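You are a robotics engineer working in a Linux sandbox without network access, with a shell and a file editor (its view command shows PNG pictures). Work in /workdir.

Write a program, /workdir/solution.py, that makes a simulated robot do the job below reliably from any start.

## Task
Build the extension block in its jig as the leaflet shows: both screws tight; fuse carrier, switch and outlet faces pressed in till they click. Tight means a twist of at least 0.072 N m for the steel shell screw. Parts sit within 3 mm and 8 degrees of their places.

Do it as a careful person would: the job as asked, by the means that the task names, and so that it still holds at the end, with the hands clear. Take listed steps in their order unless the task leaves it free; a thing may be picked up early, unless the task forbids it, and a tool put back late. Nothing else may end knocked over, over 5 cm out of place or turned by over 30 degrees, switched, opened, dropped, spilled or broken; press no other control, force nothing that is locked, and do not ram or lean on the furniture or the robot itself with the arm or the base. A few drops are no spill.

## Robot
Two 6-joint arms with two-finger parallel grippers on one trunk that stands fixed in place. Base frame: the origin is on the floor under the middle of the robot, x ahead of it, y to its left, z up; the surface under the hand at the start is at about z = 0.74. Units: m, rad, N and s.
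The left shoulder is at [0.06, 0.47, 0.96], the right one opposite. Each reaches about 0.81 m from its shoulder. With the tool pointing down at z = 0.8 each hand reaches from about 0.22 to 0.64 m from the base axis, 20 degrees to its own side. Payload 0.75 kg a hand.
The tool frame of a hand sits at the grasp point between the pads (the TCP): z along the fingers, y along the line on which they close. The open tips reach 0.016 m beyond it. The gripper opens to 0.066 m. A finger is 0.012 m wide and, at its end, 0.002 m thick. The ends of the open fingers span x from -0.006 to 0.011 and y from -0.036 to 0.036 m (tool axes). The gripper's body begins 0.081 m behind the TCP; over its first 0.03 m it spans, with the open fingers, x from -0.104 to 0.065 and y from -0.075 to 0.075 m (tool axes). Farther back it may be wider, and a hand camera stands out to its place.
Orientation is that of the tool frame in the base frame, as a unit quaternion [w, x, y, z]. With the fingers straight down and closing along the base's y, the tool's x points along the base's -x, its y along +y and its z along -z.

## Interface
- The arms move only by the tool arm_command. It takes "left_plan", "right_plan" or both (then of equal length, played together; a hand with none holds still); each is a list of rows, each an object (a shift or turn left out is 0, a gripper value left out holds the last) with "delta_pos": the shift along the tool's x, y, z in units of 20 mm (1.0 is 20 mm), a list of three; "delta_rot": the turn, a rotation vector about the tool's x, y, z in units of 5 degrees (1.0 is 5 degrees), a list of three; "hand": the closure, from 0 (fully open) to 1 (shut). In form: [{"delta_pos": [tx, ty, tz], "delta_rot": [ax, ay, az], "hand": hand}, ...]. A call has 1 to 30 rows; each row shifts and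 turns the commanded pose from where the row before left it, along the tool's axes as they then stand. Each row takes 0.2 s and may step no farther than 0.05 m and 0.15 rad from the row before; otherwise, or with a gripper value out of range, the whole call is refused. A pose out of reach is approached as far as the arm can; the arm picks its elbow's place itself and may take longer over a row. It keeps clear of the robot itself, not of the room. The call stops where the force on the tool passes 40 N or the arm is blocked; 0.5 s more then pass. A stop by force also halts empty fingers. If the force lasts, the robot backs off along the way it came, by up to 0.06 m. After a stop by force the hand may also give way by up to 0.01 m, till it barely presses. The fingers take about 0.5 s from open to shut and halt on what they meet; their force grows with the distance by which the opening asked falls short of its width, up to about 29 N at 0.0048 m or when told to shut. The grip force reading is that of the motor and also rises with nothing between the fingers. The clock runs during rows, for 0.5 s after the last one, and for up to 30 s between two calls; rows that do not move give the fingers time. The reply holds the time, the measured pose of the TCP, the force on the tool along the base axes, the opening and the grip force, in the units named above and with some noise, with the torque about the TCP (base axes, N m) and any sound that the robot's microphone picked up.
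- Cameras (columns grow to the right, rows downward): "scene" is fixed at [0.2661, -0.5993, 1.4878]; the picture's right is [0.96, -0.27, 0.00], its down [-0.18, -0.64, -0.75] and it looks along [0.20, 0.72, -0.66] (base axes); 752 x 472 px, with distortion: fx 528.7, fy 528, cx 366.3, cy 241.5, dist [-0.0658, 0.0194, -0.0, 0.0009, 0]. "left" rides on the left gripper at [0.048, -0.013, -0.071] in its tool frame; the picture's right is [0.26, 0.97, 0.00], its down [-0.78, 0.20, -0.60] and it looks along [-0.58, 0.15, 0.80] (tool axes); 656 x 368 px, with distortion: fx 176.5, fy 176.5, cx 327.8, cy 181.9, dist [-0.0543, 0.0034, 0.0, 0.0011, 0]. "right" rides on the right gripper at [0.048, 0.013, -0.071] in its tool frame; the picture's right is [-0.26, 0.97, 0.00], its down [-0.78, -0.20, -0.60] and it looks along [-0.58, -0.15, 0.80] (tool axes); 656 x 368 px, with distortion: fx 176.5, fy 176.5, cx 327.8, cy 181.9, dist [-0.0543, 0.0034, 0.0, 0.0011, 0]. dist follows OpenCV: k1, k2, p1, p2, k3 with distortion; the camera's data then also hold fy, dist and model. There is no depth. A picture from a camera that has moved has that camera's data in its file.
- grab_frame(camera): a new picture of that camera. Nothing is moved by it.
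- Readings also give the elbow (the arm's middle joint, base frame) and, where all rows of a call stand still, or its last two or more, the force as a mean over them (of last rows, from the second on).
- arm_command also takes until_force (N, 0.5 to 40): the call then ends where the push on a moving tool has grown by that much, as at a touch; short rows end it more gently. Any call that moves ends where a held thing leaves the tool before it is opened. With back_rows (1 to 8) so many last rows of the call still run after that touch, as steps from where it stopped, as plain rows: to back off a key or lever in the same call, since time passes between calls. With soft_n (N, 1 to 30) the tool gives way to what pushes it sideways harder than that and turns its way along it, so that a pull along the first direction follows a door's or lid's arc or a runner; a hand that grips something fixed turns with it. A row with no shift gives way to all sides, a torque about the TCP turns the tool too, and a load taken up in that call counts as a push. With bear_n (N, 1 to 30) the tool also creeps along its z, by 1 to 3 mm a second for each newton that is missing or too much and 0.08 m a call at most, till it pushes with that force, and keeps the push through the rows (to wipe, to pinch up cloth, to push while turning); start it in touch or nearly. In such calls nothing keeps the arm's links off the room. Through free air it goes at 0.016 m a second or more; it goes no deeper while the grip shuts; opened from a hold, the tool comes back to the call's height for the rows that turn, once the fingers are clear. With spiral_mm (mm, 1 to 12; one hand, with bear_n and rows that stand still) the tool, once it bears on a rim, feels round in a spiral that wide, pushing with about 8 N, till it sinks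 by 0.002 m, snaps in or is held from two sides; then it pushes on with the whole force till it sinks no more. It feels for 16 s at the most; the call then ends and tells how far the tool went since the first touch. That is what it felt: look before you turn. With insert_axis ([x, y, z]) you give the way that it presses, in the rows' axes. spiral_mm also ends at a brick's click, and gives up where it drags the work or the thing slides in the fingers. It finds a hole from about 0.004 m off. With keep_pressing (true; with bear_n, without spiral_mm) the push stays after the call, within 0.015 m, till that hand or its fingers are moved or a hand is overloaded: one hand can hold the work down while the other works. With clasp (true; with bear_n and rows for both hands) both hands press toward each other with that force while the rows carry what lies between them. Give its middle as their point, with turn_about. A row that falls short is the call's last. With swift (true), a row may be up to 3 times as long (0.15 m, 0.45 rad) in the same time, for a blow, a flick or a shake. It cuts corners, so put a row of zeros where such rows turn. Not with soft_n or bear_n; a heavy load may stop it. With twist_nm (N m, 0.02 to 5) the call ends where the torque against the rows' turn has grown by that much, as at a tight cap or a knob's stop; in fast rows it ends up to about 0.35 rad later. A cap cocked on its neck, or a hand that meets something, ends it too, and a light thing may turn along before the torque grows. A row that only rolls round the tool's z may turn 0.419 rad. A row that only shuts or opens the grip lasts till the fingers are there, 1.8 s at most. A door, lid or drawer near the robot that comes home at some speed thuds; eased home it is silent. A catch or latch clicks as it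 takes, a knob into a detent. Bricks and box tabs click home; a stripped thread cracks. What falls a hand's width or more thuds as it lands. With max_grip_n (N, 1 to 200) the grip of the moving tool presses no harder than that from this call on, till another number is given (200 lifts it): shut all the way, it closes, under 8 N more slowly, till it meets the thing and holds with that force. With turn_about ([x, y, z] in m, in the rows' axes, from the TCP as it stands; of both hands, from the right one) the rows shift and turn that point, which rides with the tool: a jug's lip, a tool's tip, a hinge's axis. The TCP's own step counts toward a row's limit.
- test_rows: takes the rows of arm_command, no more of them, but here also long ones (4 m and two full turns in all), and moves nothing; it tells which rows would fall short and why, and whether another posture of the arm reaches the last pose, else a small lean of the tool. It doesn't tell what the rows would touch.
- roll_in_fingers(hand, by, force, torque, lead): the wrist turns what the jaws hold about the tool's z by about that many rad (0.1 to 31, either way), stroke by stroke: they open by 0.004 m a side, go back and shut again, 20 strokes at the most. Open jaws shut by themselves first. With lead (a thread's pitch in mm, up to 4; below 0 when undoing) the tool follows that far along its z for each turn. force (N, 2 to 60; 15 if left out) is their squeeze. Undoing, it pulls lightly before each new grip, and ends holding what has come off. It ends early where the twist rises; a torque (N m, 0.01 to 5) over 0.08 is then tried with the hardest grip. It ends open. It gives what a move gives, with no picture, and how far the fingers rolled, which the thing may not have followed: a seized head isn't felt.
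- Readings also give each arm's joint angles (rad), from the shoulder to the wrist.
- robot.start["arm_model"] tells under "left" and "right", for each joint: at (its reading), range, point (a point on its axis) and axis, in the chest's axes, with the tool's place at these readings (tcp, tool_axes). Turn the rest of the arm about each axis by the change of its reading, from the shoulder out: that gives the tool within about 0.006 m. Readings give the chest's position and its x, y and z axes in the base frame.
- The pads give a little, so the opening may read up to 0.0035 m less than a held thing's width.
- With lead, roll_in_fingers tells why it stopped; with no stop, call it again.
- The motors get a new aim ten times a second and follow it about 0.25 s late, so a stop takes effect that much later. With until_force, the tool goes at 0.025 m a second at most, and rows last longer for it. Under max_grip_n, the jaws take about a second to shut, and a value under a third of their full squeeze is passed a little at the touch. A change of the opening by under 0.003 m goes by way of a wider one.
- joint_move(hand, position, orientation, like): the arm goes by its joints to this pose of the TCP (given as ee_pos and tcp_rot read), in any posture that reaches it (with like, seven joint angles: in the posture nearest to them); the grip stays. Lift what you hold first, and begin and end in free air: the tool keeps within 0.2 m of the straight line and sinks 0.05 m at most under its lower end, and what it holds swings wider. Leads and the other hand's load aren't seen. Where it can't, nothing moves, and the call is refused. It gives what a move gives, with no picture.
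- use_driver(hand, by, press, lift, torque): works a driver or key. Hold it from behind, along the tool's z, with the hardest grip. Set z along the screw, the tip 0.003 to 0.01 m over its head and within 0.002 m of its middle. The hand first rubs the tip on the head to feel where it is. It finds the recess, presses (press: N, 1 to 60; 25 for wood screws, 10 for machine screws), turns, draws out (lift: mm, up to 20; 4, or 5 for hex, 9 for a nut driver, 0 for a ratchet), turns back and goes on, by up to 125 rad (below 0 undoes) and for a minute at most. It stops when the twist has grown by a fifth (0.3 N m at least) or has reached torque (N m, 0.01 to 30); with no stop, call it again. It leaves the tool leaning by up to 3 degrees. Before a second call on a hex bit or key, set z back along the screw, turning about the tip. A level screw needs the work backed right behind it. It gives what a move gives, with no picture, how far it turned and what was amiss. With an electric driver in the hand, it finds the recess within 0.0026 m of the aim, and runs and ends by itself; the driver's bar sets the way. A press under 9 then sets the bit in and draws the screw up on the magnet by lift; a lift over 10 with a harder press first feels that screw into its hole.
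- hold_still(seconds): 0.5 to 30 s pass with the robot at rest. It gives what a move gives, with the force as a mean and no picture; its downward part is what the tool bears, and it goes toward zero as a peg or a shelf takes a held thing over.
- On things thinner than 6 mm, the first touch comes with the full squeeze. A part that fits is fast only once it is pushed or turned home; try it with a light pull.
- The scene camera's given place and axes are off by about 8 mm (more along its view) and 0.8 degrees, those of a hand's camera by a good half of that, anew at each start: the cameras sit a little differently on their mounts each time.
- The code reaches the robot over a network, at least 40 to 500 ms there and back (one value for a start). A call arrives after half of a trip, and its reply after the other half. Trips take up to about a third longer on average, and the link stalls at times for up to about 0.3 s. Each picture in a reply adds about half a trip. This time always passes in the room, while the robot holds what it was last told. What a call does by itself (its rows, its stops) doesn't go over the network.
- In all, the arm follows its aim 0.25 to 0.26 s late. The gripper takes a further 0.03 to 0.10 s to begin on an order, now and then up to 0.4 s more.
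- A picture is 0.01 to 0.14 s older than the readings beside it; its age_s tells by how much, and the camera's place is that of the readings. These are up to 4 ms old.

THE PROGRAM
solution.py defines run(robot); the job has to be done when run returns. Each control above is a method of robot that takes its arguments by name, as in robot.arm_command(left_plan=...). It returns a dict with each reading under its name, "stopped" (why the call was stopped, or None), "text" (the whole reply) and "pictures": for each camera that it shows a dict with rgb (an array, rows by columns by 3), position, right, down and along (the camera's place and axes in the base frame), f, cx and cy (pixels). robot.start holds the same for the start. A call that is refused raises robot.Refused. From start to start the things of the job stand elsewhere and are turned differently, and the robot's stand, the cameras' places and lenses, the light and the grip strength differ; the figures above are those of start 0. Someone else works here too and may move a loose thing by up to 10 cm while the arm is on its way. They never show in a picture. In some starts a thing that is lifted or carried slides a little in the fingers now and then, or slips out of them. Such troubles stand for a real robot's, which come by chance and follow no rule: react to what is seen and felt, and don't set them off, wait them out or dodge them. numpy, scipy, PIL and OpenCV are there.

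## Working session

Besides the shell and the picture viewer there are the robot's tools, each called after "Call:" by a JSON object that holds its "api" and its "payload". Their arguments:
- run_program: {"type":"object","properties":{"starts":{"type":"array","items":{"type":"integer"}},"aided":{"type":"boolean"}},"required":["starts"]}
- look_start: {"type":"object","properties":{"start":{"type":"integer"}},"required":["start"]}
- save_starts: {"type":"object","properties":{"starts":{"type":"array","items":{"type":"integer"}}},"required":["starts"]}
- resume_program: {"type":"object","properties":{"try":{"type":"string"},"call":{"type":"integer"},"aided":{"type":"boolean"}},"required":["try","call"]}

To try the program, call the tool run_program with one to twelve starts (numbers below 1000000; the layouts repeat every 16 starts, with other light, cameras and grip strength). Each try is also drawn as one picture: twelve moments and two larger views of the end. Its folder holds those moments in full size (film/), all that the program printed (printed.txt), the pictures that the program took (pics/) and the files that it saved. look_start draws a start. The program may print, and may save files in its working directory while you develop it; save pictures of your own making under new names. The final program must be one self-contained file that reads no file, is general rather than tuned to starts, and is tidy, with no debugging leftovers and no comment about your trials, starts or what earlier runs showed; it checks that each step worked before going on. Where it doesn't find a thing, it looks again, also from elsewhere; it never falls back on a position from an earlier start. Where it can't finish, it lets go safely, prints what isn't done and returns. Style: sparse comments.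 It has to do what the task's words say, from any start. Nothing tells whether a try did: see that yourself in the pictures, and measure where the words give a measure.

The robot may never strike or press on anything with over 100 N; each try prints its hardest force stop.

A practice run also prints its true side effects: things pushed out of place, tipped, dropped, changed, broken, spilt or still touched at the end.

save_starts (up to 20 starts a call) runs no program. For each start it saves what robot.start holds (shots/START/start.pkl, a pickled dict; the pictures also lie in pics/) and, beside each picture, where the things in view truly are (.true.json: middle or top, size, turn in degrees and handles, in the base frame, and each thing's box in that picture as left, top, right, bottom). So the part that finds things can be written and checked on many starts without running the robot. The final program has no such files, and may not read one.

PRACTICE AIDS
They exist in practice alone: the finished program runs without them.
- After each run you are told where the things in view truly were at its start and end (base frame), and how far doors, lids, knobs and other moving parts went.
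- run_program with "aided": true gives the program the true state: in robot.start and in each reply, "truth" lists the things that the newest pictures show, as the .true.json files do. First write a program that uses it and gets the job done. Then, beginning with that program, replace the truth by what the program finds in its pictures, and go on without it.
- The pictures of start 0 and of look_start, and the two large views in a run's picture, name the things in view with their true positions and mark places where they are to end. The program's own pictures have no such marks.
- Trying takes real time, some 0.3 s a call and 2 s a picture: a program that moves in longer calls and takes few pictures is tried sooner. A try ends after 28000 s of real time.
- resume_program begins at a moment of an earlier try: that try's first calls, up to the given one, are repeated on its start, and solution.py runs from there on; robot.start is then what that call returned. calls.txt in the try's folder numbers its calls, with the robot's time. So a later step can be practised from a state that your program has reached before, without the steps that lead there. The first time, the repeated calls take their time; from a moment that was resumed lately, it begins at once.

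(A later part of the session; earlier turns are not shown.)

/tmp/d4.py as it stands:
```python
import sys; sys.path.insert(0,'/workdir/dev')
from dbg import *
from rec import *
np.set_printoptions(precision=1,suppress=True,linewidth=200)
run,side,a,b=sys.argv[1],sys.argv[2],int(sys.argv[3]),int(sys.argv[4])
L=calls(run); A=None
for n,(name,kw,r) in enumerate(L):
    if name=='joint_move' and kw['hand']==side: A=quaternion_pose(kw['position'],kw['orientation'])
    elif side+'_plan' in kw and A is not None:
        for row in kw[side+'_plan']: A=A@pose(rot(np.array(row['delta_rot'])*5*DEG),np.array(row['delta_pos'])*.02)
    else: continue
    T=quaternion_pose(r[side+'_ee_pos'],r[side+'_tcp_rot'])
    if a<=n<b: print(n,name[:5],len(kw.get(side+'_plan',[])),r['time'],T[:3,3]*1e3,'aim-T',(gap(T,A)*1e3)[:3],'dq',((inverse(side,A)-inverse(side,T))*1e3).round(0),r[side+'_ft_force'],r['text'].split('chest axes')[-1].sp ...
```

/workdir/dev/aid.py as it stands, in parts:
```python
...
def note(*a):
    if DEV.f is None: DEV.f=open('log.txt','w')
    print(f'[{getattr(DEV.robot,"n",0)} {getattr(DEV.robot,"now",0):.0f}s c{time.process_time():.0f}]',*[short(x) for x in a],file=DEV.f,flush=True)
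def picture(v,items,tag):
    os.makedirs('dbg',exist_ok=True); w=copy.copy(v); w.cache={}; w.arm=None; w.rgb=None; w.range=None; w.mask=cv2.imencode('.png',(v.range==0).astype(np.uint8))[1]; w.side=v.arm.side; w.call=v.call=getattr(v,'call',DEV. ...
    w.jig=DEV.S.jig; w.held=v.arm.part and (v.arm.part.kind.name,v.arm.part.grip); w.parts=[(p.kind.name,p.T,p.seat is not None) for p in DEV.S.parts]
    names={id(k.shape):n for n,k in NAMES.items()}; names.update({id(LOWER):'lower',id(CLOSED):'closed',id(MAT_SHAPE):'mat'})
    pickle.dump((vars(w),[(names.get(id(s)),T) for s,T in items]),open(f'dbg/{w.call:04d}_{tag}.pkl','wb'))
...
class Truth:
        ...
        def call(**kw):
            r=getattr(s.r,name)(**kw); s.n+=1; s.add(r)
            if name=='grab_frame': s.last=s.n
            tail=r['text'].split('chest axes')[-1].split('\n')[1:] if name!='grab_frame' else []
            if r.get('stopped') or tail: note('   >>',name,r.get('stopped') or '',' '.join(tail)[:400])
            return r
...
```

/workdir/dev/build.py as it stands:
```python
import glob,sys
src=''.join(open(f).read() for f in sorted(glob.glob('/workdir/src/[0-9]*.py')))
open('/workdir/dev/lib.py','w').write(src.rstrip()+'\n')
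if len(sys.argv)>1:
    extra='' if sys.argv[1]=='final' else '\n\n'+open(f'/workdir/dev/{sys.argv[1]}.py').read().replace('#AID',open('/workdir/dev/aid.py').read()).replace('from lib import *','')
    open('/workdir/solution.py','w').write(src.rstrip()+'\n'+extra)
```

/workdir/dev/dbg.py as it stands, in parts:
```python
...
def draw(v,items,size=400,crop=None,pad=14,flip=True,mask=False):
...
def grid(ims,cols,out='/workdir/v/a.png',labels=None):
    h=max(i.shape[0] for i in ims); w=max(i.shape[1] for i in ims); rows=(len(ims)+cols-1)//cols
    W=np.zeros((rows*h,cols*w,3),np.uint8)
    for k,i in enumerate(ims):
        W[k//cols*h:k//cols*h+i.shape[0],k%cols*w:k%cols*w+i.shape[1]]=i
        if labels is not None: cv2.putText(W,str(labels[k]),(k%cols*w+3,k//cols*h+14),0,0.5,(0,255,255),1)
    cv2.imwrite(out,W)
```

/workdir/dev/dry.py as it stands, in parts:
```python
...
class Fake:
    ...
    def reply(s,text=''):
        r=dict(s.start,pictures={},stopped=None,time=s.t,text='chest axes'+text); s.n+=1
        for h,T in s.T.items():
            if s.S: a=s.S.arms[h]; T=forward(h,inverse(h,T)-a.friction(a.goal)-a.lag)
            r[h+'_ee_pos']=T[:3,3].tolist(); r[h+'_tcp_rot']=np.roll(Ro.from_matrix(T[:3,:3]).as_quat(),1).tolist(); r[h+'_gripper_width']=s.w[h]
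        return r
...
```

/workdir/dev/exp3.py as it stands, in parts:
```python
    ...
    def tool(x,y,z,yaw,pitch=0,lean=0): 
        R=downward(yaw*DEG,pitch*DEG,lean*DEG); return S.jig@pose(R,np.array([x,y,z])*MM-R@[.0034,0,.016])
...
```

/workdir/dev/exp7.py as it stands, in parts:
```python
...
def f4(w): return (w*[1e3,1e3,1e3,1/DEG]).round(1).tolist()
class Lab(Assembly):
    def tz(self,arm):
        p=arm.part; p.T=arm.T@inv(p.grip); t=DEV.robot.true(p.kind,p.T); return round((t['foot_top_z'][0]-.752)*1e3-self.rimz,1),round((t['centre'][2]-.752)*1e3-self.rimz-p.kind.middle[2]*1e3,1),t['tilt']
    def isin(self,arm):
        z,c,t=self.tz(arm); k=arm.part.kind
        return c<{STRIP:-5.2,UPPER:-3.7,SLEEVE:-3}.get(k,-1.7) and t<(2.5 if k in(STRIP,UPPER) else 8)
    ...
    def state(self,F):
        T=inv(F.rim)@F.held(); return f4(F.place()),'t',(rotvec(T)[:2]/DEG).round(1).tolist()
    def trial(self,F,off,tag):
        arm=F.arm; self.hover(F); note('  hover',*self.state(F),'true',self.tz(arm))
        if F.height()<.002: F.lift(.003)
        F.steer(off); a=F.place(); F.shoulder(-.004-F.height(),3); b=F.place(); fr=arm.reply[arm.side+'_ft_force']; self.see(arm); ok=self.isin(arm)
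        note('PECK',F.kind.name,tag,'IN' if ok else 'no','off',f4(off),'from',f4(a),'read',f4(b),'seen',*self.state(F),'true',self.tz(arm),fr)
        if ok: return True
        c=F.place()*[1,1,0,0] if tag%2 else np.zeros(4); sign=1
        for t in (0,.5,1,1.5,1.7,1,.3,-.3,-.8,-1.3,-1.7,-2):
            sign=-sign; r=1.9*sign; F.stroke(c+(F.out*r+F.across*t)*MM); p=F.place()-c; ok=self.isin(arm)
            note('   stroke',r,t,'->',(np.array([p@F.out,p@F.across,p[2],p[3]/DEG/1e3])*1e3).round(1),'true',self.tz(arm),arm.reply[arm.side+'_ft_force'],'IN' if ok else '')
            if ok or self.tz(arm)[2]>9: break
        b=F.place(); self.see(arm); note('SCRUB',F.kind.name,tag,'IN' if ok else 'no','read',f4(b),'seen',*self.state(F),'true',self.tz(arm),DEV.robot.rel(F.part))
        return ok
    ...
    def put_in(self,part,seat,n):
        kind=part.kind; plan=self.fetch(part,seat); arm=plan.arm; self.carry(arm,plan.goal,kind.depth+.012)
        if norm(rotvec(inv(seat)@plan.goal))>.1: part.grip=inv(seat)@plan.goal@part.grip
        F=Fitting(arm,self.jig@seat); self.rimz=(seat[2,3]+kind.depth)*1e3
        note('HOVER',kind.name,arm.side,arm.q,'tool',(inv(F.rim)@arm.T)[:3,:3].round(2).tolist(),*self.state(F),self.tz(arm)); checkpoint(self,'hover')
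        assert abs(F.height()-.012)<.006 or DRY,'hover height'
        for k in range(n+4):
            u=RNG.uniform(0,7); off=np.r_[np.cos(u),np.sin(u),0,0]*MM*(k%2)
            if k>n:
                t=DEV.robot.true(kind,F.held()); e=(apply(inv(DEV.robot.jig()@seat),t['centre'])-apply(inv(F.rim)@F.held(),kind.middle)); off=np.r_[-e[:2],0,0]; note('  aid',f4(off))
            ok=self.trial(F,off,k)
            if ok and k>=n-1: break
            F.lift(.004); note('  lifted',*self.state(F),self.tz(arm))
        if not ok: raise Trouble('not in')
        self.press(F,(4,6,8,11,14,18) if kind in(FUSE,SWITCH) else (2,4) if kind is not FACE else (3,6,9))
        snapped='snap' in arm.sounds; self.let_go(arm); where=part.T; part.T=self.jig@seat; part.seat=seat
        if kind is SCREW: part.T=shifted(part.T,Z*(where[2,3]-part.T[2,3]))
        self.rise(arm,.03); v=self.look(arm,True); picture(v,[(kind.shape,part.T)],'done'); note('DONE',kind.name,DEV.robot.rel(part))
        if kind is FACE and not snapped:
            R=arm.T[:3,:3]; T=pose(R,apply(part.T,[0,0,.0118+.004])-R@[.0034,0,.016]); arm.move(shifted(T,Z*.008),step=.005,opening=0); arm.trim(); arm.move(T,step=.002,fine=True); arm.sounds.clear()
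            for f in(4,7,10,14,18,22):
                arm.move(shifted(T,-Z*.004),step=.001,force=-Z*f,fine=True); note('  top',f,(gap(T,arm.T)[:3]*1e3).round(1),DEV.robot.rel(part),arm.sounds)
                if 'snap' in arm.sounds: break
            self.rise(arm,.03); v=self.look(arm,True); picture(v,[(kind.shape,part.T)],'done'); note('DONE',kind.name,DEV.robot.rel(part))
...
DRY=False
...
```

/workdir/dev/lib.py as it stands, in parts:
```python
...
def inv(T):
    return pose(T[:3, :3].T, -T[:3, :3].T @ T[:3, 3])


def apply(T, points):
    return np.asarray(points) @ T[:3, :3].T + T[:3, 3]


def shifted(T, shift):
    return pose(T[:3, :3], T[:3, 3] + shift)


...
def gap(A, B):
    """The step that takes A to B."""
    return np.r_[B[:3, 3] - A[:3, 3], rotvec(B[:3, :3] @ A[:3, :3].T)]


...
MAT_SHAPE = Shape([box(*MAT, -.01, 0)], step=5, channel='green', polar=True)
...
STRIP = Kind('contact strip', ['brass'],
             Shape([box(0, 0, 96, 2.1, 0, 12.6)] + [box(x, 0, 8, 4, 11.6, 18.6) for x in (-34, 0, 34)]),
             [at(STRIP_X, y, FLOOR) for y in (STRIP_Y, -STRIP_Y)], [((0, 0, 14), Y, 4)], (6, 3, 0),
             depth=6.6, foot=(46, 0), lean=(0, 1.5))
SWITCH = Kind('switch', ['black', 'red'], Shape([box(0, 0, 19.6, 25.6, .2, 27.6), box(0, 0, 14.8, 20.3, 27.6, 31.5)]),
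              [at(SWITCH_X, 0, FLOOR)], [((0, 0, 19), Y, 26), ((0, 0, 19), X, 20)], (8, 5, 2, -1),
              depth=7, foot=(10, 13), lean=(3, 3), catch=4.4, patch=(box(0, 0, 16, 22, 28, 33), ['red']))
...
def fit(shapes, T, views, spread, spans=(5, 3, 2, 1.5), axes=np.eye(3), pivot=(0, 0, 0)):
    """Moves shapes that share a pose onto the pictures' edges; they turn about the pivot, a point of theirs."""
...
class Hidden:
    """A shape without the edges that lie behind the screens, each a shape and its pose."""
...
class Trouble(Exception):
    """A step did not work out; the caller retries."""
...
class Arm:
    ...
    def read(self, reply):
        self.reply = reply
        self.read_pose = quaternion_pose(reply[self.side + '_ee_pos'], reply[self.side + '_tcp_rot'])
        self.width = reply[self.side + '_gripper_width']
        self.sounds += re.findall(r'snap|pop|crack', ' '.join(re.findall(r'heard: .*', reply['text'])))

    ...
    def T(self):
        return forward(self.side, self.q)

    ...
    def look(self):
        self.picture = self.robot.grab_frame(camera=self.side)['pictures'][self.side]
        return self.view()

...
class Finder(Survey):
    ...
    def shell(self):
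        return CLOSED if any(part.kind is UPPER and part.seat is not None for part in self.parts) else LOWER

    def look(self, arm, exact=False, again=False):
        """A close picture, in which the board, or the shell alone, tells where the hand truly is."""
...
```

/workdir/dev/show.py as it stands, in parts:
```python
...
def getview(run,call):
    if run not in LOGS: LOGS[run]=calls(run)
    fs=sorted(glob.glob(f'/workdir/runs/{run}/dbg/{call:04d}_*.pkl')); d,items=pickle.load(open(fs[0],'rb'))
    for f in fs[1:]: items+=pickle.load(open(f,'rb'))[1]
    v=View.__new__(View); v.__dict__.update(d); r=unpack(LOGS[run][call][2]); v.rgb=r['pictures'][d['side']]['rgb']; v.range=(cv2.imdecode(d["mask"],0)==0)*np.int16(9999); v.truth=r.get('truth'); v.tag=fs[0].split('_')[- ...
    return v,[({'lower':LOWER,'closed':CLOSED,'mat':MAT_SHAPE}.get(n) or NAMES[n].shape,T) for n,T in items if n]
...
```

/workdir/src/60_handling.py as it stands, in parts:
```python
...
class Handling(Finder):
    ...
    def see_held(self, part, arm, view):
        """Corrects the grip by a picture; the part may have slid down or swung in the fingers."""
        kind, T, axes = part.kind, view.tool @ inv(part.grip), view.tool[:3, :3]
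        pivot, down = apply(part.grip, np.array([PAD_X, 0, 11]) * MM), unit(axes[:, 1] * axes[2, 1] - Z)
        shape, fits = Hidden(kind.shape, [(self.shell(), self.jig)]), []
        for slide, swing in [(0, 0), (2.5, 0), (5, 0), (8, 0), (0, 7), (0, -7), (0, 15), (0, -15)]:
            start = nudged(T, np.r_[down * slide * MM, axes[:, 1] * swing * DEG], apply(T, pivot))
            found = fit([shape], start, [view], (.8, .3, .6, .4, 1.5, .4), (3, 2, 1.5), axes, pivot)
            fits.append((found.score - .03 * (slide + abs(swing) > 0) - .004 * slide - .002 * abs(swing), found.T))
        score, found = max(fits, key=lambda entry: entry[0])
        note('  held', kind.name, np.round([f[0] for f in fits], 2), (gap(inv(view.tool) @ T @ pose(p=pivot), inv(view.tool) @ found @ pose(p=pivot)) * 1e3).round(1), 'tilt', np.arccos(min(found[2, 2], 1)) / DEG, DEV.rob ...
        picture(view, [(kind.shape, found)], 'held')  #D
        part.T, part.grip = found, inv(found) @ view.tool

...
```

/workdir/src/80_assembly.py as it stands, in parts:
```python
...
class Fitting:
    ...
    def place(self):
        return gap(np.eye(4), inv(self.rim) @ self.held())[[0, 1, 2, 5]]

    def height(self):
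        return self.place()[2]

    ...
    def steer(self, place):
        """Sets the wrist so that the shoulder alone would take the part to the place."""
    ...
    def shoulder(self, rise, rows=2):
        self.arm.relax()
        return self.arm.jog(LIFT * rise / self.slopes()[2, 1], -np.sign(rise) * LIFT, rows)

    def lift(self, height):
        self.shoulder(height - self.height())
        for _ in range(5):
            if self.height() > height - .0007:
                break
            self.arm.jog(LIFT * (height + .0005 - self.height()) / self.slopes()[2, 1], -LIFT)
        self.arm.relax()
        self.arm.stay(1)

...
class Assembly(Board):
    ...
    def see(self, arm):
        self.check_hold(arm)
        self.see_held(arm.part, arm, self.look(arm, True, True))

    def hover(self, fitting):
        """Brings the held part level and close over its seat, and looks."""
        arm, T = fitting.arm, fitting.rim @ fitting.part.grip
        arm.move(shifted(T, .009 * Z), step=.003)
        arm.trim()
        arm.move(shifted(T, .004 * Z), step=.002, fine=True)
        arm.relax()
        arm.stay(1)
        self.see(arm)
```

```bash
cd /workdir; cut -c1-220 runs/013_start5/log.txt; python3 /tmp/d4.py 013_start5 left 0 20 | cut -c1-200
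```

```text
[1 1146s c2] plan contact strip 0.36
[1 1146s c2] pick contact strip left cost 0.36 0.36 tilt 0.16 q [-0.561  0.525  1.825  0.003  0.79   0.99 ]
[6 1158s c2]    look 0.6 723 [-2.5 -1.9 -0.3  4.2 -6.1  9.5]
[6 1158s c3]   refit contact strip 1.13 0.53 0.78 [-0.7 -0.9 -0.1  0.  -2.4  0.5] err [ 1. -1.  0.] tilt 0/0 yaw 90/-90.0
[9 1164s c3]   at [ 1.1  0.2  0.1  0.1 -5.  -2.8]
[10 1166s c3]   width 2.7 [-0.3  0.3  0.   6.   0.3  0.2]
[16 1179s c3]    look 0.5 260 [-1.3 -1.1  0.1  4.5 -0.   6.1]
[16 1179s c3]   held contact strip [0.51 0.49 0.51 0.48 0.43 0.47 0.22 0.27] [-0.8  0.3  5.   0.4  0.1  2.9] tilt 0.27 0
[16 1179s c3] HOVER contact strip left [-0.812  0.789  1.234 -0.006  1.12  -2.406] tool [[1.0, 0.01, 0.0], [0.01, -1.0, -0.0], [0.0, 0.0, -1.0]] [-1.7, -3.9, 5.1, 0.5] t [-0.2, 0.2] (7.8, 7.5, 0)
[16 1179s c3] CHECKPOINT hover
[16 1179s c3] Traceback (most recent call last):
  File "solution.py", line 2055, in run
    fails+=not S.install(kind,seat,(2 if kind is UPPER else 3) if k==0 else 1); checkpoint(S,f'{kind.name} {k}')
               ~~~~~~~~~^^^^^^^^^^^^^^^^^^^^^^^^^^^^^^^^^^^^^^^^^^^^^^^^^^^^^^
  File "solution.py", line 2040, in install
    try: self.put_in(part,seat,n); return True
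         ~~~~~~~~~~~^^^^^^^^^^^^^
  File "solution.py", line 2005, in put_in
    assert abs(F.height()-.012)<.006 or DRY,'hover height'
           ^^^^^^^^^^^^^^^^^^^^^^^^^^^^^^^^
AssertionError: hover height

4 joint 0 1157.5 [416.9 247.6 816.2] aim-T [ 1.6 -1.6  5.8] dq [ -0. -13.  -2.  -3.   2.  -3.] [2.8, -1.4, 1.6] []
5 arm_c 1 1158.5 [416.4 248.  815.9] aim-T [ 2.5 -2.2  9.4] dq [ -1. -24.   3.  -1.  -6.  -5.] [3.2, -2.6, -1.2] []
7 arm_c 3 1160.9 [417.1 246.4 797.2] aim-T [ 4.8 -2.   4.2] dq [  2.  -3. -12.  -2.   1.   7.] [-4.2, 1.1, 2.6] []
8 arm_c 4 1162.5 [416.4 246.3 786.5] aim-T [ 5.  -3.2  4.9] dq [  0.  -6. -10.  -1.  -4.   4.] [-4.8, 2.7, 2.1] []
9 arm_c 3 1164.0 [418.7 246.4 781.3] aim-T [ 3.9 -2.6  4.5] dq [ 1. -6. -9. -3.  1. -2.] [-3.0, 1.3, 2.2] []
10 arm_c 5 1165.9 [417.3 246.4 781.2] aim-T [ 6.3 -2.4  4.7] dq [  2.  -7.  -8.   2. -12.   2.] [-6.2, 3.0, 6.1] []
11 arm_c 6 1168.0 [414.8 247.9 809.2] aim-T [ 8.6 -4.9 16.5] dq [ -0. -30. -16.   2.   2.   3.] [-0.3, -0.5, -5.1] []
12 arm_c 30 1175.1 [426.1  89.5 844. ] aim-T [ 0.5 -5.7  9.6] dq [ -5. -13. -10.  -4.  -0.  -9.] [-5.0, 7.0, 1.2] []
13 arm_c 5 1176.9 [424.5  84.2 819.2] aim-T [-0.7 -3.2  5.3] dq [ -5. -12.   4.  -0.  -8.  -5.] [1.2, 0.2, 2.2] []
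14 joint 0 1178.0 [423.6  85.2 817. ] aim-T [ 1.7 -1.8  7.7] dq [  1. -15.   1.  -2.  -3.   1.] [0.6, -1.4, 2.2] []
15 arm_c 3 1179.4 [423.3  84.8 800.9] aim-T [ 0.6 -3.7  6.1] dq [ -5. -10.  -3.   3.  -3.   8.] [0.8, 0.4, 3.0] []
```

```bash
cd /workdir/dev; cat > z.py <<'E'
"z.py RUN call[:x0,y0,x1,y1] ... plain + overlay crops"
from show import *
ims=[];lab=[];crop=[250,30,410,190]
for a in sys.argv[1:]:
    if '_' in a: run=a; continue
    if ',' in a: crop=[int(x) for x in a.split(',')]; continue
    v,items=getview(run,int(a)); items=[(s,T) for s,T in items if s is not MAT_SHAPE]
    ims+=[draw(v,[],700,crop,flip=False),draw(v,items,700,crop,flip=False)]; lab+=[a,v.tag]
grid(ims,2,labels=lab)
E
python3 z.py 013_start5 220,0,440,200 6 16
```

```text
(no output)
```

View /workdir/v/a.png

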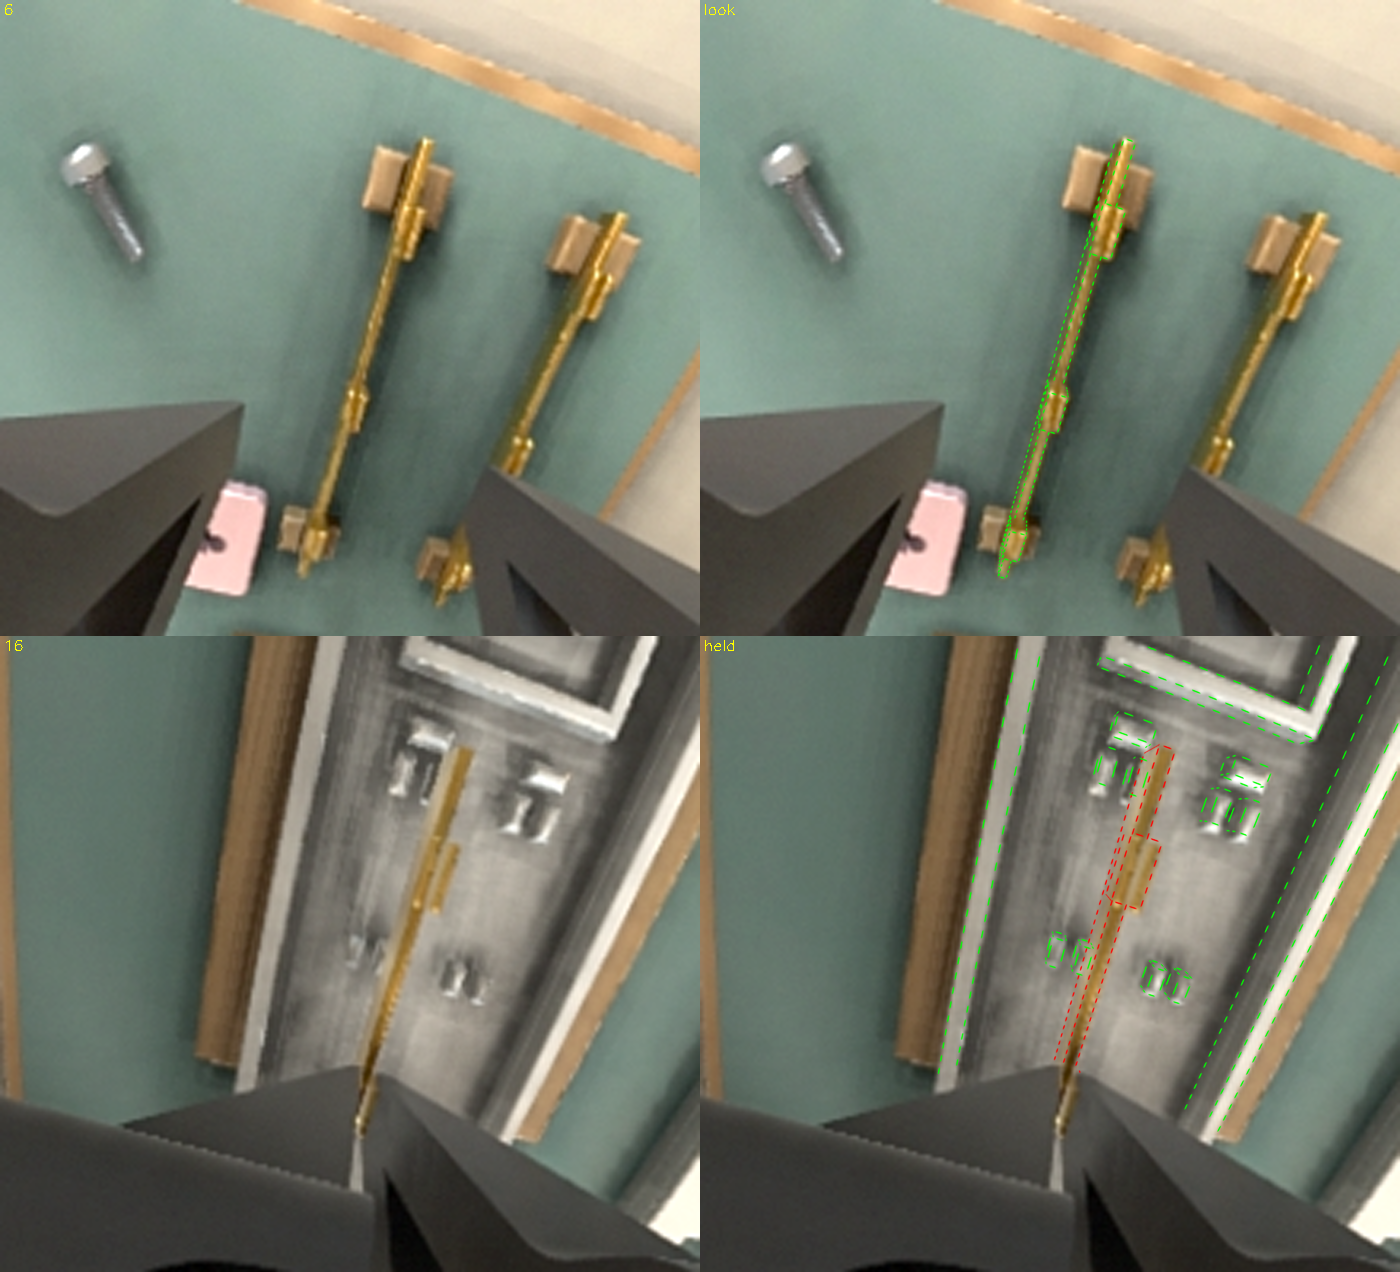

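```bash
cd /workdir; python3 - <<'E'
def sub(f,a,b,n=1):
    s=open(f).read(); assert s.count(a)>=1,(f,a); open(f,'w').write(s.replace(a,b,n))
sub('src/60_handling.py',"[(0, 0), (2.5, 0), (5, 0), (8, 0), (0, 7), (0, -7), (0, 15), (0, -15)]:","[(0, 0), (0, 7), (0, -7), (0, 15), (0, -15)] + [(2.5, 0), (5, 0), (8, 0)] * (kind is not STRIP):")
sub('src/80_assembly.py',"""    def hover(self, fitting):""","""    def see_on_rim(self, fitting):
        \"\"\"The part's height is known while it stands on the rim, so that one picture gives its place.\"\"\"
        arm, part = fitting.arm, fitting.part
        view = self.look(arm, True, True)
        ray = apply(part.T, part.kind.middle * [1, 1, 2]) - view.T[:3, 3]
        start = shifted(part.T, ray * (fitting.rim[2, 3] - part.T[2, 3]) / ray[2])
        found = fit([Hidden(part.kind.shape, [(self.shell(), self.jig)])], start, [view], (1, .5, .05, .4, 1, .4),
                    (3, 2, 1.5), view.tool[:3, :3])
        note('  on rim', found.score, (gap(part.T, found.T) * 1e3).round(1))  #D
        picture(view, [(part.kind.shape, found.T)], 'rim')  #D
        part.T, part.grip = found.T, inv(found.T) @ view.tool

    def hover(self, fitting):""")
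sub('src/80_assembly.py',"shifted(T, .009 * Z), step=.003)","shifted(T, .011 * Z), step=.003)")
sub('src/80_assembly.py',"shifted(T, .004 * Z), step=.002","shifted(T, .006 * Z), step=.002")
sub('src/80_assembly.py',"""    def lift(self, height):""","""    def land(self):
        \"\"\"Lowers the part until it rests on something.\"\"\"
        for _ in range(4):
            goal = min(self.height() - .004, -.003)
            self.shoulder(goal - self.height(), 3)
            if self.height() > goal + .0025:
                break

    def lift(self, height):""")
s=open('dev/exp7.py').read()
a=s.index("        if F.height()<.002: F.lift(.003)"); b=s.index("        for t in (0,.5,1")
s=s[:a]+'''        for again in range(2):
            F.steer(off); a=F.place(); F.land(); b=F.place(); fr=arm.reply[arm.side+'_ft_force']; ok=self.isin(arm)
            self.see_on_rim(F) if not ok and self.tz(arm)[1]>-1.2 else self.see(arm)
            note('PECK',F.kind.name,tag,again,'IN' if ok else 'no','off',f4(off),'from',f4(a),'read',f4(b),'seen',*self.state(F),'true',self.tz(arm),fr)
            if ok: return True
            if again or tag%2: break
            F.lift(.0025); note('  lifted',*self.state(F),self.tz(arm))
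        c=np.zeros(4); sign=1
'''+s[b:]
s=s.replace("        assert abs(F.height()-.012)<.006 or DRY,'hover height'\n","        assert self.tz(arm)[0]>3 or DRY,'hover height'\n").replace("kind.depth+.012","kind.depth+.014").replace("F.lift(.004)","F.lift(.006)")
s=s.replace("        if not ok: raise Trouble('not in')","        assert ok or kind not in(STRIP,SWITCH) or DRY\n        if not ok: raise Trouble('not in')")
open('dev/exp7.py','w').write(s)
E
cd dev; python3 build.py exp7; python3 dry.py 5; tail -3 /tmp/log.txt | cut -c1-200
```

```text
time 727.7000000000162 calls 641 pics 133
[641 728s c43]    look 0.75 264 [0. 0. 0. 0. 0. 0.]
[641 728s c43] DONE outlet face true [-113. -227.   -6.] yaw 235 tilt 0 z [-12, 0]
[641 728s c43] CHECKPOINT outlet face 1
```

Call:
{"api": "resume_program", "payload": {"try": "011_start5", "call": 430, "aided": true}}

```text
start 5: the program ran to its end; ended at 1577 s after 325 calls; force stops 0; side effects: block switch is still touched; picture: runs/014_start5/film.png
truly, at the start (base frame, m): grey cord sleeve middle [0.614, 0.148, 0.762], turned 158.0 degrees; upper block shell middle [0.443, 0.045, 0.759], turned -90.0 degrees; brass contact strip middle [0.59, 0.25, 0.761], turned -90.0 degrees; brass contact strip middle [0.55, 0.25, 0.761], turned -90.0 degrees; blue fuse carrier middle [0.401, -0.114, 0.767], turned -169.0 degrees; black mains switch middle [0.603, -0.144, 0.768], turned -77.0 degrees; steel shell screw middle [0.339, 0.043, 0.75], turned -117.0 degrees; steel shell screw middle [0.372, 0.061, 0.75], turned -41.0 degrees; pink outlet face middle [0.716, 0.313, 0.746], turned -137.0 degrees; pink outlet face middle [0.35, -0.077, 0.746], turned -90.0 degrees; pink outlet face middle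 [0.323, 0.158, 0.746], turned 145.0 degrees; cross screwdriver middle [0.444, -0.192, 0.858], turned 92.0 degrees; extension block work board middle [0.505, 0.045, 0.775], turned -90.0 degrees; panda eye middle [0.478, 0.405, 0.761], turned -90.0 degrees; lower block shell middle [0.55, 0.045, 0.765], turned -90.0 degrees; black panda ear middle [0.424, 0.485, 0.763], turned -90.0 degrees
truly, at the end (base frame, m): grey cord sleeve middle [0.483, 0.182, 0.762], turned 159.0 degrees; upper block shell middle [0.324, 0.074, 0.759], turned -88.0 degrees; brass contact strip middle [0.41, 0.115, 0.764], turned 91.0 degrees; brass contact strip middle [0.429, 0.115, 0.764], turned 91.0 degrees; black mains switch middle [0.424, -0.022, 0.79], turned 87.0 degrees; steel shell screw middle [0.311, 0.291, 0.755], turned 156.0 degrees; steel shell screw middle [0.361, 0.303, 0.755], turned -172.0 degrees; pink outlet face middle [0.716, 0.313, 0.746], turned -137.0 degrees; pink outlet face middle [0.385, 0.237, 0.758], turned 90.0 degrees; pink outlet face middle [0.323, 0.226, 0.758], turned 91.0 degrees; lower block shell middle [0.421, 0.078, 0.765], turned -89.0 degrees; extension block work board middle [0.376, 0.077, 0.775], turned -89.0 degrees; cross screwdriver middle [0.323, -0.161, 0.858], turned 153.0 degrees; white socket module middle [0.45, -0.32, 0.765], turned -90.0 degrees; cross screwdriver middle [0.574, -0.289, 0.858], turned 92.0 degrees; extension block leaflet middle [0.75, -0.076, 0.873], turned -91.0 degrees
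```

```bash
cd /workdir; grep -v "steer\|  look\|  held" runs/014_start5/log.txt | cut -c1-230 | head -120
```

```text
[1 1146s c2] plan contact strip 0.36
[1 1146s c2] pick contact strip left cost 0.36 0.36 tilt 0.16 q [-0.561  0.525  1.825  0.003  0.79   0.99 ]
[6 1158s c3]   refit contact strip 1.13 0.52 0.78 [-0.6 -0.8 -0.2 -0.5 -2.8  1.6] err [ 1. -1.  0.] tilt 0/0 yaw 90/-90.0
[10 1165s c3]   at [-0.9  0.2  0.   0.7  4.1  4.3]
[11 1167s c3]   width 2.7 [-0.7  0.  -0.1  2.1  5.4  7.2]
[17 1180s c4] HOVER contact strip left [-0.814  0.788  1.23   0.001  1.117 -2.408] tool [[1.0, 0.01, 0.0], [0.01, -1.0, 0.0], [0.0, -0.0, -1.0]] [0.8, -1.6, 11.6, 0.5] t [0.3, -0.5] (10.8, 11.5, 1)
[17 1180s c4] CHECKPOINT hover
[21 1184s c4]   hover [-2.1, -1.9, 0.3, -0.3] t [-0.5, 0.2] true (0.8, 0.5, 0)
[31 1195s c4] PECK contact strip 0 0 IN off [0.0, 0.0, 0.0, 0.0] from [-1.1, -1.2, -3.1, -0.0] read [-0.8, -0.8, -6.6, -0.2] seen [-1.5, -1.2, -6.9, -0.3] t [0.6, -0.2] true (-6.2, -6.5, 1) [3.6, -4.5, 9.0]
[34 1199s c4]   lifted [-0.4, -0.2, 1.8, -0.4] t [1.8, -1.5] (0.8, 2.5, 3)
[38 1203s c5]   hover [-2.0, -1.8, 1.4, -0.0] t [-0.2, 1.2] true (1.8, 2.5, 1)
[49 1216s c5] PECK contact strip 1 0 IN off [-0.1, 1.0, 0.0, 0.0] from [0.7, -0.1, -1.5, 0.0] read [-0.6, -0.5, -7.4, 0.0] seen [-1.8, -0.7, -7.3, 0.1] t [2.0, 0.2] true (-6.2, -6.5, 2) [2.1, -2.0, 7.9]
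[51 1218s c5]   lifted [0.3, 0.5, 1.3, 0.0] t [3.3, -1.3] (0.8, 2.5, 4)
[55 1222s c5]   hover [-2.8, -2.5, -0.4, -0.0] t [-0.3, 0.4] true (0.8, 1.5, 0)
[65 1233s c6] PECK contact strip 2 0 IN off [0.0, -0.0, 0.0, 0.0] from [-0.5, -0.5, -3.9, -0.0] read [-2.0, -1.1, -7.6, -0.1] seen [-1.8, -0.9, -7.5, -0.3] t [0.6, -0.2] true (-6.2, -6.5, 2) [2.9, -3.3, 8.3]
[66 1235s c6]   press 2 [-1.4, -0.6, -7.5, -0.3] (-6.2, -6.5, 2) [] [-0.2, 0.4, 10.0]
[67 1236s c6]   press 4 [-0.7, -0.3, -7.7, -0.3] (-6.2, -6.5, 2) [] [0.3, -1.3, 13.3]
[69 1238s c6]   pressed [-0.8, -0.6, -7.6, -0.1] t [1.3, -1.1]
[73 1243s c6] DONE contact strip true [-38.  10.  12.] yaw 180 tilt 0 z [3, 22]
[73 1243s c6] CHECKPOINT contact strip 0
[73 1243s c6] plan contact strip 0.36
[73 1243s c6] pick contact strip left cost 0.36 0.36 tilt 0.44 q [-0.513  0.606  1.669  0.004  0.86   1.037]
[78 1259s c7]   refit contact strip 0.99 0.46 0.67 [-2.2 -0.8 -0.2 -0.  -1.6 -1.1] err [ 1. -1.  0.] tilt 1/8 yaw 90/-90.0
[82 1265s c7]   at [-1.3  1.  -0.7  2.9  5.9  1.9]
[83 1267s c7]   width 2.7 [-0.8  2.3 -0.   4.  -1.2  1.8]
[89 1280s c7] HOVER contact strip left [-0.841  0.75   1.297 -0.001  1.089 -2.434] tool [[1.0, 0.01, 0.01], [0.01, -1.0, 0.0], [0.01, -0.0, -1.0]] [0.2, -0.7, 13.8, 0.3] t [0.3, 0.1] (12.8, 13.5, 0)
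[89 1280s c7] CHECKPOINT hover
[93 1284s c8]   hover [0.6, 0.4, 7.2, -0.4] t [0.2, 0.1] true (6.8, 7.5, 0)
[102 1294s c8]   on rim 0.45 [-0.1 -0.2  0.1  1.8  2.   3.9]
[102 1294s c8] PECK contact strip 0 0 no off [-0.0, -0.0, 0.0, 0.0] from [3.1, 2.7, 5.9, -0.1] read [0.7, 0.3, 0.0, -0.1] seen [0.8, 0.2, 0.1, 0.1] t [0.3, -0.2] true (-0.2, 0.5, 1) [-6.0, 5.8, 4.6]
[105 1298s c8]   lifted [-0.1, 0.2, 3.0, 0.1] t [0.8, -0.6] (1.8, 3.5, 2)
[116 1309s c8] PECK contact strip 0 1 IN off [-0.0, -0.0, 0.0, 0.0] from [-0.1, -0.1, 1.1, -0.1] read [-1.7, -1.7, -6.6, 0.1] seen [-0.2, -0.9, -6.8, -0.0] t [0.9, -0.5] true (-6.2, -6.5, 1) [1.5, -1.3, 4.3]
[117 1312s c8]   press 2 [-0.0, -0.7, -6.8, -0.0] (-6.2, -6.5, 1) [] [0.2, 0.8, 8.3]
[118 1313s c8]   press 4 [0.3, -0.4, -7.0, -0.0] (-6.2, -6.5, 1) [] [-0.9, 0.0, 13.3]
[120 1314s c8]   pressed [0.1, -0.8, -6.6, 0.2] t [0.9, 0.2]
[124 1319s c9] DONE contact strip true [-38.  -9.  12.] yaw 180 tilt 0 z [3, 22]
[124 1319s c9] CHECKPOINT contact strip 1
[124 1319s c9] plan switch 0.15
[124 1319s c9] pick switch right cost 0.15 0.03 tilt 7.5 q [ 0.897  0.82   1.255 -0.023  1.196 -0.155]
[129 1331s c9]   refit switch 1.24 0.42 0.72 [  6.9   5.7  -0.2  -0.1   0.8 -11. ] err [-1. -1. -1.] tilt 0/0 yaw -121/-122.0
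[133 1336s c10]   refit switch 1.23 0.43 0.72 [  0.3   0.4  -0.3   1.6  -0.7 -26.2] err [-0. -0. -1.] tilt 0/0 yaw -122/-122.0
[136 1341s c10]   at [-0.5 -0.6 -0.1  3.5 -5.3 -1.4]
[137 1342s c10]   width 25.1 [-1.2 -0.2 -1.3  4.2 -2.5 -1.6]
[143 1356s c10] HOVER switch right [0.884 0.922 0.978 0.084 1.142 2.403] tool [[-0.99, -0.0, -0.13], [-0.01, 1.0, 0.01], [0.13, 0.01, -0.99]] [-1.4, 0.5, 11.4, -0.1] t [0.4, 7.9] (12.4, 12.6, 1)
[143 1356s c10] CHECKPOINT hover
[147 1360s c11]   hover [-1.7, -0.8, 0.9, -0.1] t [-0.1, 6.0] true (0.4, 1.6, 8)
[156 1370s c11]   on rim 0.56 [ 0.4  1.5  2.1 -3.8 -1.3  0.7]
[156 1370s c11] PECK switch 0 0 no off [0.0, 0.0, 0.0, 0.0] from [0.8, -0.2, -1.3, -0.0] read [0.1, 0.3, -2.2, 0.0] seen [-1.4, 0.7, -0.1, 0.1] t [0.7, 5.6] true (-1.6, -0.4, 8) [-0.6, -0.6, 6.2]
[158 1373s c11]   lifted [-0.1, -0.6, 3.4, 0.1] t [0.8, 5.6] (1.4, 2.6, 8)
[167 1382s c11]   on rim 0.55 [-0.   0.2 -0.6 13.6  2.4  3.2]
[167 1382s c11] PECK switch 0 1 no off [0.0, 0.0, 0.0, 0.0] from [-0.8, 0.6, 1.4, -0.0] read [-1.4, 0.6, 0.6, 0.0] seen [-1.6, 0.6, 0.0, 0.2] t [1.3, 6.8] true (-1.6, -0.4, 8) [-7.6, -11.1, 5.3]
[168 1384s c11]    stroke -1.9 0 -> [ 0.5  0.6 -0.3 -0.1] true (-1.6, -0.4, 8) [10.1, 12.8, 6.6] 
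[169 1385s c11]    stroke 1.9 0.5 -> [ 0.8  0.9 -0.3 -0. ] true (-1.6, -0.4, 8) [-6.1, -8.0, 7.1] 
[170 1387s c11]    stroke -1.9 1 -> [ 0.6  1.1 -0.3 -0.1] true (-1.6, -0.4, 8) [-0.9, -1.1, 4.9] 
[171 1388s c11]    stroke 1.9 1.5 -> [ 1.7  1.3 -0.4 -0. ] true (-1.6, -0.4, 8) [1.0, -0.8, 7.2] 
[172 1390s c11]    stroke -1.9 1.7 -> [ 1.1  1.6 -0.4 -0. ] true (-1.6, -0.4, 8) [6.2, 6.3, 6.5] 
[173 1391s c11]    stroke 1.9 1 -> [ 2.2  1.6 -0.5  0.1] true (-2.6, -0.4, 8) [0.9, 2.6, 9.2] 
[174 1392s c11]    stroke -1.9 0.3 -> [ 0.8  1.5 -0.  -0.1] true (-1.6, -0.4, 8) [-6.5, -6.6, 4.2] 
[175 1394s c11]    stroke 1.9 -0.3 -> [ 1.8  0.9 -0.1  0.3] true (-2.6, -0.4, 9) [-3.0, -3.9, 7.5] 
[176 1396s c11]    stroke -1.9 -0.8 -> [ 0.7  0.9 -0.2 -0. ] true (-2.6, -0.4, 9) [-6.1, -6.6, 3.6] 
[177 1397s c11]    stroke 1.9 -1.3 -> [ 1.8  0.   0.2 -0.2] true (-2.6, -0.4, 9) [-6.7, -7.7, 7.2] 
[178 1398s c11]    stroke -1.9 -1.7 -> [ 0.6 -0.3  0.   0.1] true (-2.6, 0.6, 10) [-7.7, -9.2, 4.1] 
[179 1398s c12] SCRUB switch 0 no read [-0.2, 0.6, 0.0, 0.1] seen [-2.1, -0.3, 0.1, 0.1] t [2.7, 7.8] true (-2.6, 0.6, 10) true [61. -1. 26.] yaw 178 tilt 10 z [7, 44]
[182 1403s c12]   lifted [-5.7, 2.5, 9.1, 0.1] t [3.5, 9.0] (6.4, 8.6, 9)
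[186 1407s c12]   hover [-0.9, -7.9, 6.1, 1.6] t [0.8, -1.5] true (3.4, 6.6, 18)
[195 1416s c12]   on rim 0.48 [ 0.1  0.8 -0.   9.8  1.2  3.7]
[195 1416s c12] PECK switch 1 0 no off [-1.0, 0.1, 0.0, 0.0] from [-1.7, 1.3, 9.6, -0.1] read [0.0, -0.2, -0.4, 0.1] seen [-0.8, -0.1, -0.4, 0.3] t [3.6, -1.1] true (-3.6, -0.4, 18) [7.5, 11.8, 6.9]
[196 1419s c12]    stroke -1.9 0 -> [ 0.3  0.6 -0.4  0.3] true (-3.6, -0.4, 19) [8.0, 10.7, 6.6] 
[197 1419s c13] SCRUB switch 1 no read [-0.6, -0.3, -0.4, 0.3] seen [-1.4, -0.3, 0.4, 0.5] t [3.8, -1.0] true (-3.6, -0.4, 19) true [60. -2. 25.] yaw 177 tilt 19 z [6, 44]
[200 1423s c13]   lifted [-4.8, 2.5, 10.0, 0.5] t [4.6, 0.2] (5.4, 9.6, 18)
[204 1426s c13]   hover [-1.8, -5.8, 6.9, 0.7] t [0.2, 0.5] true (3.4, 5.6, 16)
[207 1429s c13]   on rim 0.53 [ 0.1 -0.4 -2.4 42.1  6.8  4.1]
[207 1429s c13] PECK switch 2 0 no off [-0.0, -0.0, 0.0, 0.0] from [-1.8, 1.2, 6.5, 0.1] read [-1.5, 1.0, 2.4, 0.1] seen [-1.1, 1.1, -0.0, 0.3] t [1.8, 3.7] true (-1.6, 0.6, 16) [8.9, 13.8, 2.9]
[209 1432s c13]   lifted [-1.1, 7.8, 10.9, -0.4] t [2.5, 4.9] (9.4, 11.6, 15)
[218 1442s c14]   on rim 0.23 [-1.  -4.4 -4.7 -1.6 -1.4 -1.5]
[218 1442s c14] PECK switch 2 1 no off [-0.0, -0.0, 0.0, 0.0] from [-3.3, 2.1, 15.7, -0.0] read [-1.0, -0.5, 4.5, -0.3] seen [3.4, -1.5, -0.2, -0.4] t [-0.2, 6.3] true (3.4, 5.6, 13) [-8.9, -7.8, 1.7]
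[219 1444s c14]    stroke -1.9 0 -> [-3.7 -0.5 -5.9 -0.4] true (-2.6, -0.4, 12) [11.5, 16.8, 0.4] 
[220 1444s c14] SCRUB switch 2 no read [3.2, -2.0, -5.9, -0.4] seen [1.7, -2.0, -8.0, -0.4] t [-0.4, 9.8] true (-2.6, -0.4, 12) true [61. -1. 25.] yaw 178 tilt 12 z [7, 43]
[222 1447s c14]   lifted [3.5, 7.1, 13.8, -1.2] t [0.8, 11.7] (19.4, 21.6, 10)
[226 1453s c14]   hover [21.6, -7.1, 11.2, -0.6] t [-0.6, 1.9] true (16.4, 19.6, 21)
[235 1463s c14]   on rim 0.27 [ -0.3  -1.3  -0.7 -16.6  -0.7  -2.4]
[235 1463s c14] PECK switch 3 0 no off [0.4, 0.9, 0.0, 0.0] from [-0.5, 3.0, 12.0, -0.5] read [1.8, 2.7, 1.4, -0.7] seen [3.1, 2.5, 0.6, -0.8] t [1.0, 7.5] true (6.4, 8.6, 14) [5.8, 9.9, 0.4]
[236 1465s c14]    stroke -1.9 0 -> [-4.1  0.1 -7.4 -0.6] true (-0.6, 1.6, 14) [11.3, 18.3, -1.4] 
[237 1465s c15] SCRUB switch 3 no read [3.1, -2.7, -7.4, -0.6] seen [1.4, -2.5, -7.5, -0.5] t [-0.5, 10.6] true (-0.6, 1.6, 14) true [61. -1. 27.] yaw 178 tilt 14 z [9, 45]
[239 1468s c15]   lifted [0.9, 8.2, 11.3, -1.3] t [1.0, 12.6] (17.4, 19.6, 12)
[239 1468s c15]   aid [-1.6, -0.1, 0.0, 0.0]
[243 1474s c15]   hover [27.6, -7.7, 15.9, -0.7] t [-0.3, 0.6] true (23.4, 25.6, 22)
[254 1487s c15]   on rim 0.48 [ 0.9  6.9  7.  43.1  0.2  1.7]
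[254 1487s c15] PECK switch 4 0 no off [-1.6, -0.1, 0.0, 0.0] from [-5.0, 2.4, 14.3, -0.1] read [2.3, 2.0, -7.2, -0.8] seen [-4.5, 3.0, -0.2, -0.7] t [0.5, 11.8] true (-0.6, 1.6, 14) [8.5, 13.6, 3.4]
[256 1490s c15]   lifted [-4.2, 8.0, 10.1, -1.2] t [1.3, 13.2] (9.4, 11.6, 12)
[265 1499s c16]   on rim 0.29 [-0.7 -3.6 -6.2  7.3  3.8  2.3]
[265 1499s c16] PECK switch 4 1 no off [-1.6, -0.1, 0.0, 0.0] from [-6.4, 2.3, 18.0, 0.1] read [-4.2, 2.2, 6.8, -0.2] seen [-0.5, 1.4, 0.6, -0.1] t [-1.7, 15.1] true (5.4, 7.6, 11) [3.3, 5.7, 3.8]
[266 1501s c16]    stroke -1.9 0 -> [-2.   2.9 -5.9 -0.3] true (-0.6, 1.6, 11) [-2.1, -0.6, -3.0] 
[267 1501s c16] SCRUB switch 4 no read [-0.3, -3.5, -5.9, -0.3] seen [0.5, -3.2, -6.7, -0.3] t [-2.9, 10.2] true (0.4, 2.6, 11) true [62. -1. 28.] yaw 179 tilt 11 z [10, 46]
[269 1504s c16]   lifted [2.4, 5.1, 10.6, -1.1] t [-1.6, 12.2] (16.4, 18.6, 9)
[269 1504s c16]   aid [-3.3, -2.5, 0.0, 0.0]
[273 1509s c16]   hover [10.5, -3.0, 19.4, -0.2] t [-0.1, 15.4] true (21.4, 24.6, 19)
[282 1519s c16]   on rim 0.35 [  0.3   0.5   0.4 -21.2   1.    1.2]
[282 1519s c16] PECK switch 5 0 no off [-3.3, -2.5, 0.0, 0.0] from [-7.6, -0.9, 15.9, -0.0] read [-5.2, -1.2, 2.8, -0.3] seen [-5.8, -0.9, 3.3, -0.2] t [-1.0, 19.7] true (3.4, 5.6, 14) [6.0, 10.7, 1.5]
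[283 1521s c17]    stroke -1.9 0 -> [0.7 6.8 0.8 0.3] true (3.4, 5.6, 14) [-5.0, -2.5, -2.4] 
[284 1521s c17] SCRUB switch 5 no read [-5.0, -4.7, 0.8, 0.3] seen [-5.8, -4.5, -2.4, 0.1] t [-0.8, 17.9] true (5.4, 7.6, 15) true [61. -3. 33.] yaw 179 tilt 15 z [15, 51]
[286 1524s c17]   lifted [-3.7, 3.1, 11.1, -0.5] t [0.2, 19.2] (17.4, 19.6, 13)
[286 1524s c17]   aid [-7.4, -0.9, 0.0, 0.0]
[290 1533s c17]   hover [47.3, -21.2, 2.7, -0.0] t [-2.4, 2.2] true (6.4, 9.6, 31)
[299 1544s c18]   on rim 0.27 [ 1.5  3.4  3.9 11.9  0.5 -7.5]
[299 1544s c18] PECK switch 6 0 no off [-7.4, -0.9, 0.0, 0.0] from [-7.0, -1.4, -3.6, -0.1] read [-6.4, 0.1, -3.9, -0.4] seen [-9.8, 1.8, -0.0, -0.8] t [-6.0, 24.8] true (-2.6, 0.6, 11) [10.6, 13.9, 2.9]
[301 1547s c18]   lifted [-5.1, 7.5, 9.3, -1.5] t [-5.0, 26.1] (6.4, 9.6, 9)
[310 1556s c18]   on rim 0.23 [-0.1  0.3 -0.9  9.6  0.3 -1.1]
[310 1556s c18] PECK switch 6 1 no off [-7.4, -0.9, 0.0, 0.0] from [-10.6, 1.4, 11.1, 0.2] read [-7.2, 0.2, 1.0, -0.3] seen [-7.5, 0.0, 0.0, -0.3] t [-7.6, 29.5] true (-2.6, -0.4, 9) [3.7, 5.9, 1.4]
[311 1558s c18]    stroke -1.9 0 -> [ 3.5  6.6 -0.  -0.2] true (-2.6, -0.4, 9) [14.6, 21.1, -2.0] 
[312 1559s c18]    stroke 1.9 0.5 -> [ 2.8  7.1 -0.3 -0.2] true (-2.6, -0.4, 8) [9.7, 14.9, 1.3] 
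[313 1561s c18]    stroke -1.9 1 -> [ 2.1  7.  -0.3 -0.2] true (-2.6, -0.4, 8) [13.4, 20.3, -1.2] 
[314 1562s c18]    stroke 1.9 1.5 -> [ 1.8  7.1 -0.6 -0.1] true (-2.6, -0.4, 7) [10.2, 15.0, 1.2] 
[315 1564s c18]    stroke -1.9 1.7 -> [ 1.2  7.1 -0.3 -0.3] true (-2.6, -0.4, 7) [3.0, 7.7, -0.5] 
[316 1565s c18]    stroke 1.9 1 -> [ 1.5  7.  -0.8 -0. ] true (-2.6, -0.4, 6) [8.6, 13.4, 1.7] 
[317 1567s c18]    stroke -1.9 0.3 -> [ 1.   6.7 -0.8  0.3] true (-2.6, -0.4, 6) [-2.0, 2.1, -1.2] 
[318 1568s c18]    stroke 1.9 -0.3 -> [ 2.2  5.6 -1.1  0.2] true (-2.6, -1.4, 5) [6.8, 13.2, 3.3] 
[319 1570s c18]    stroke -1.9 -0.8 -> [ 0.9  5.4 -1.   0.2] true (-2.6, -1.4, 6) [4.0, 8.2, -0.8] 
[320 1571s c18]    stroke 1.9 -1.3 -> [ 1.1  5.6 -1.   0.2] true (-2.6, -1.4, 6) [6.9, 12.2, 3.5] 
[321 1573s c18]    stroke -1.9 -1.7 -> [ 0.7  5.5 -0.5  0.4] true (-2.6, -0.4, 7) [2.7, 7.6, -1.6] 
```

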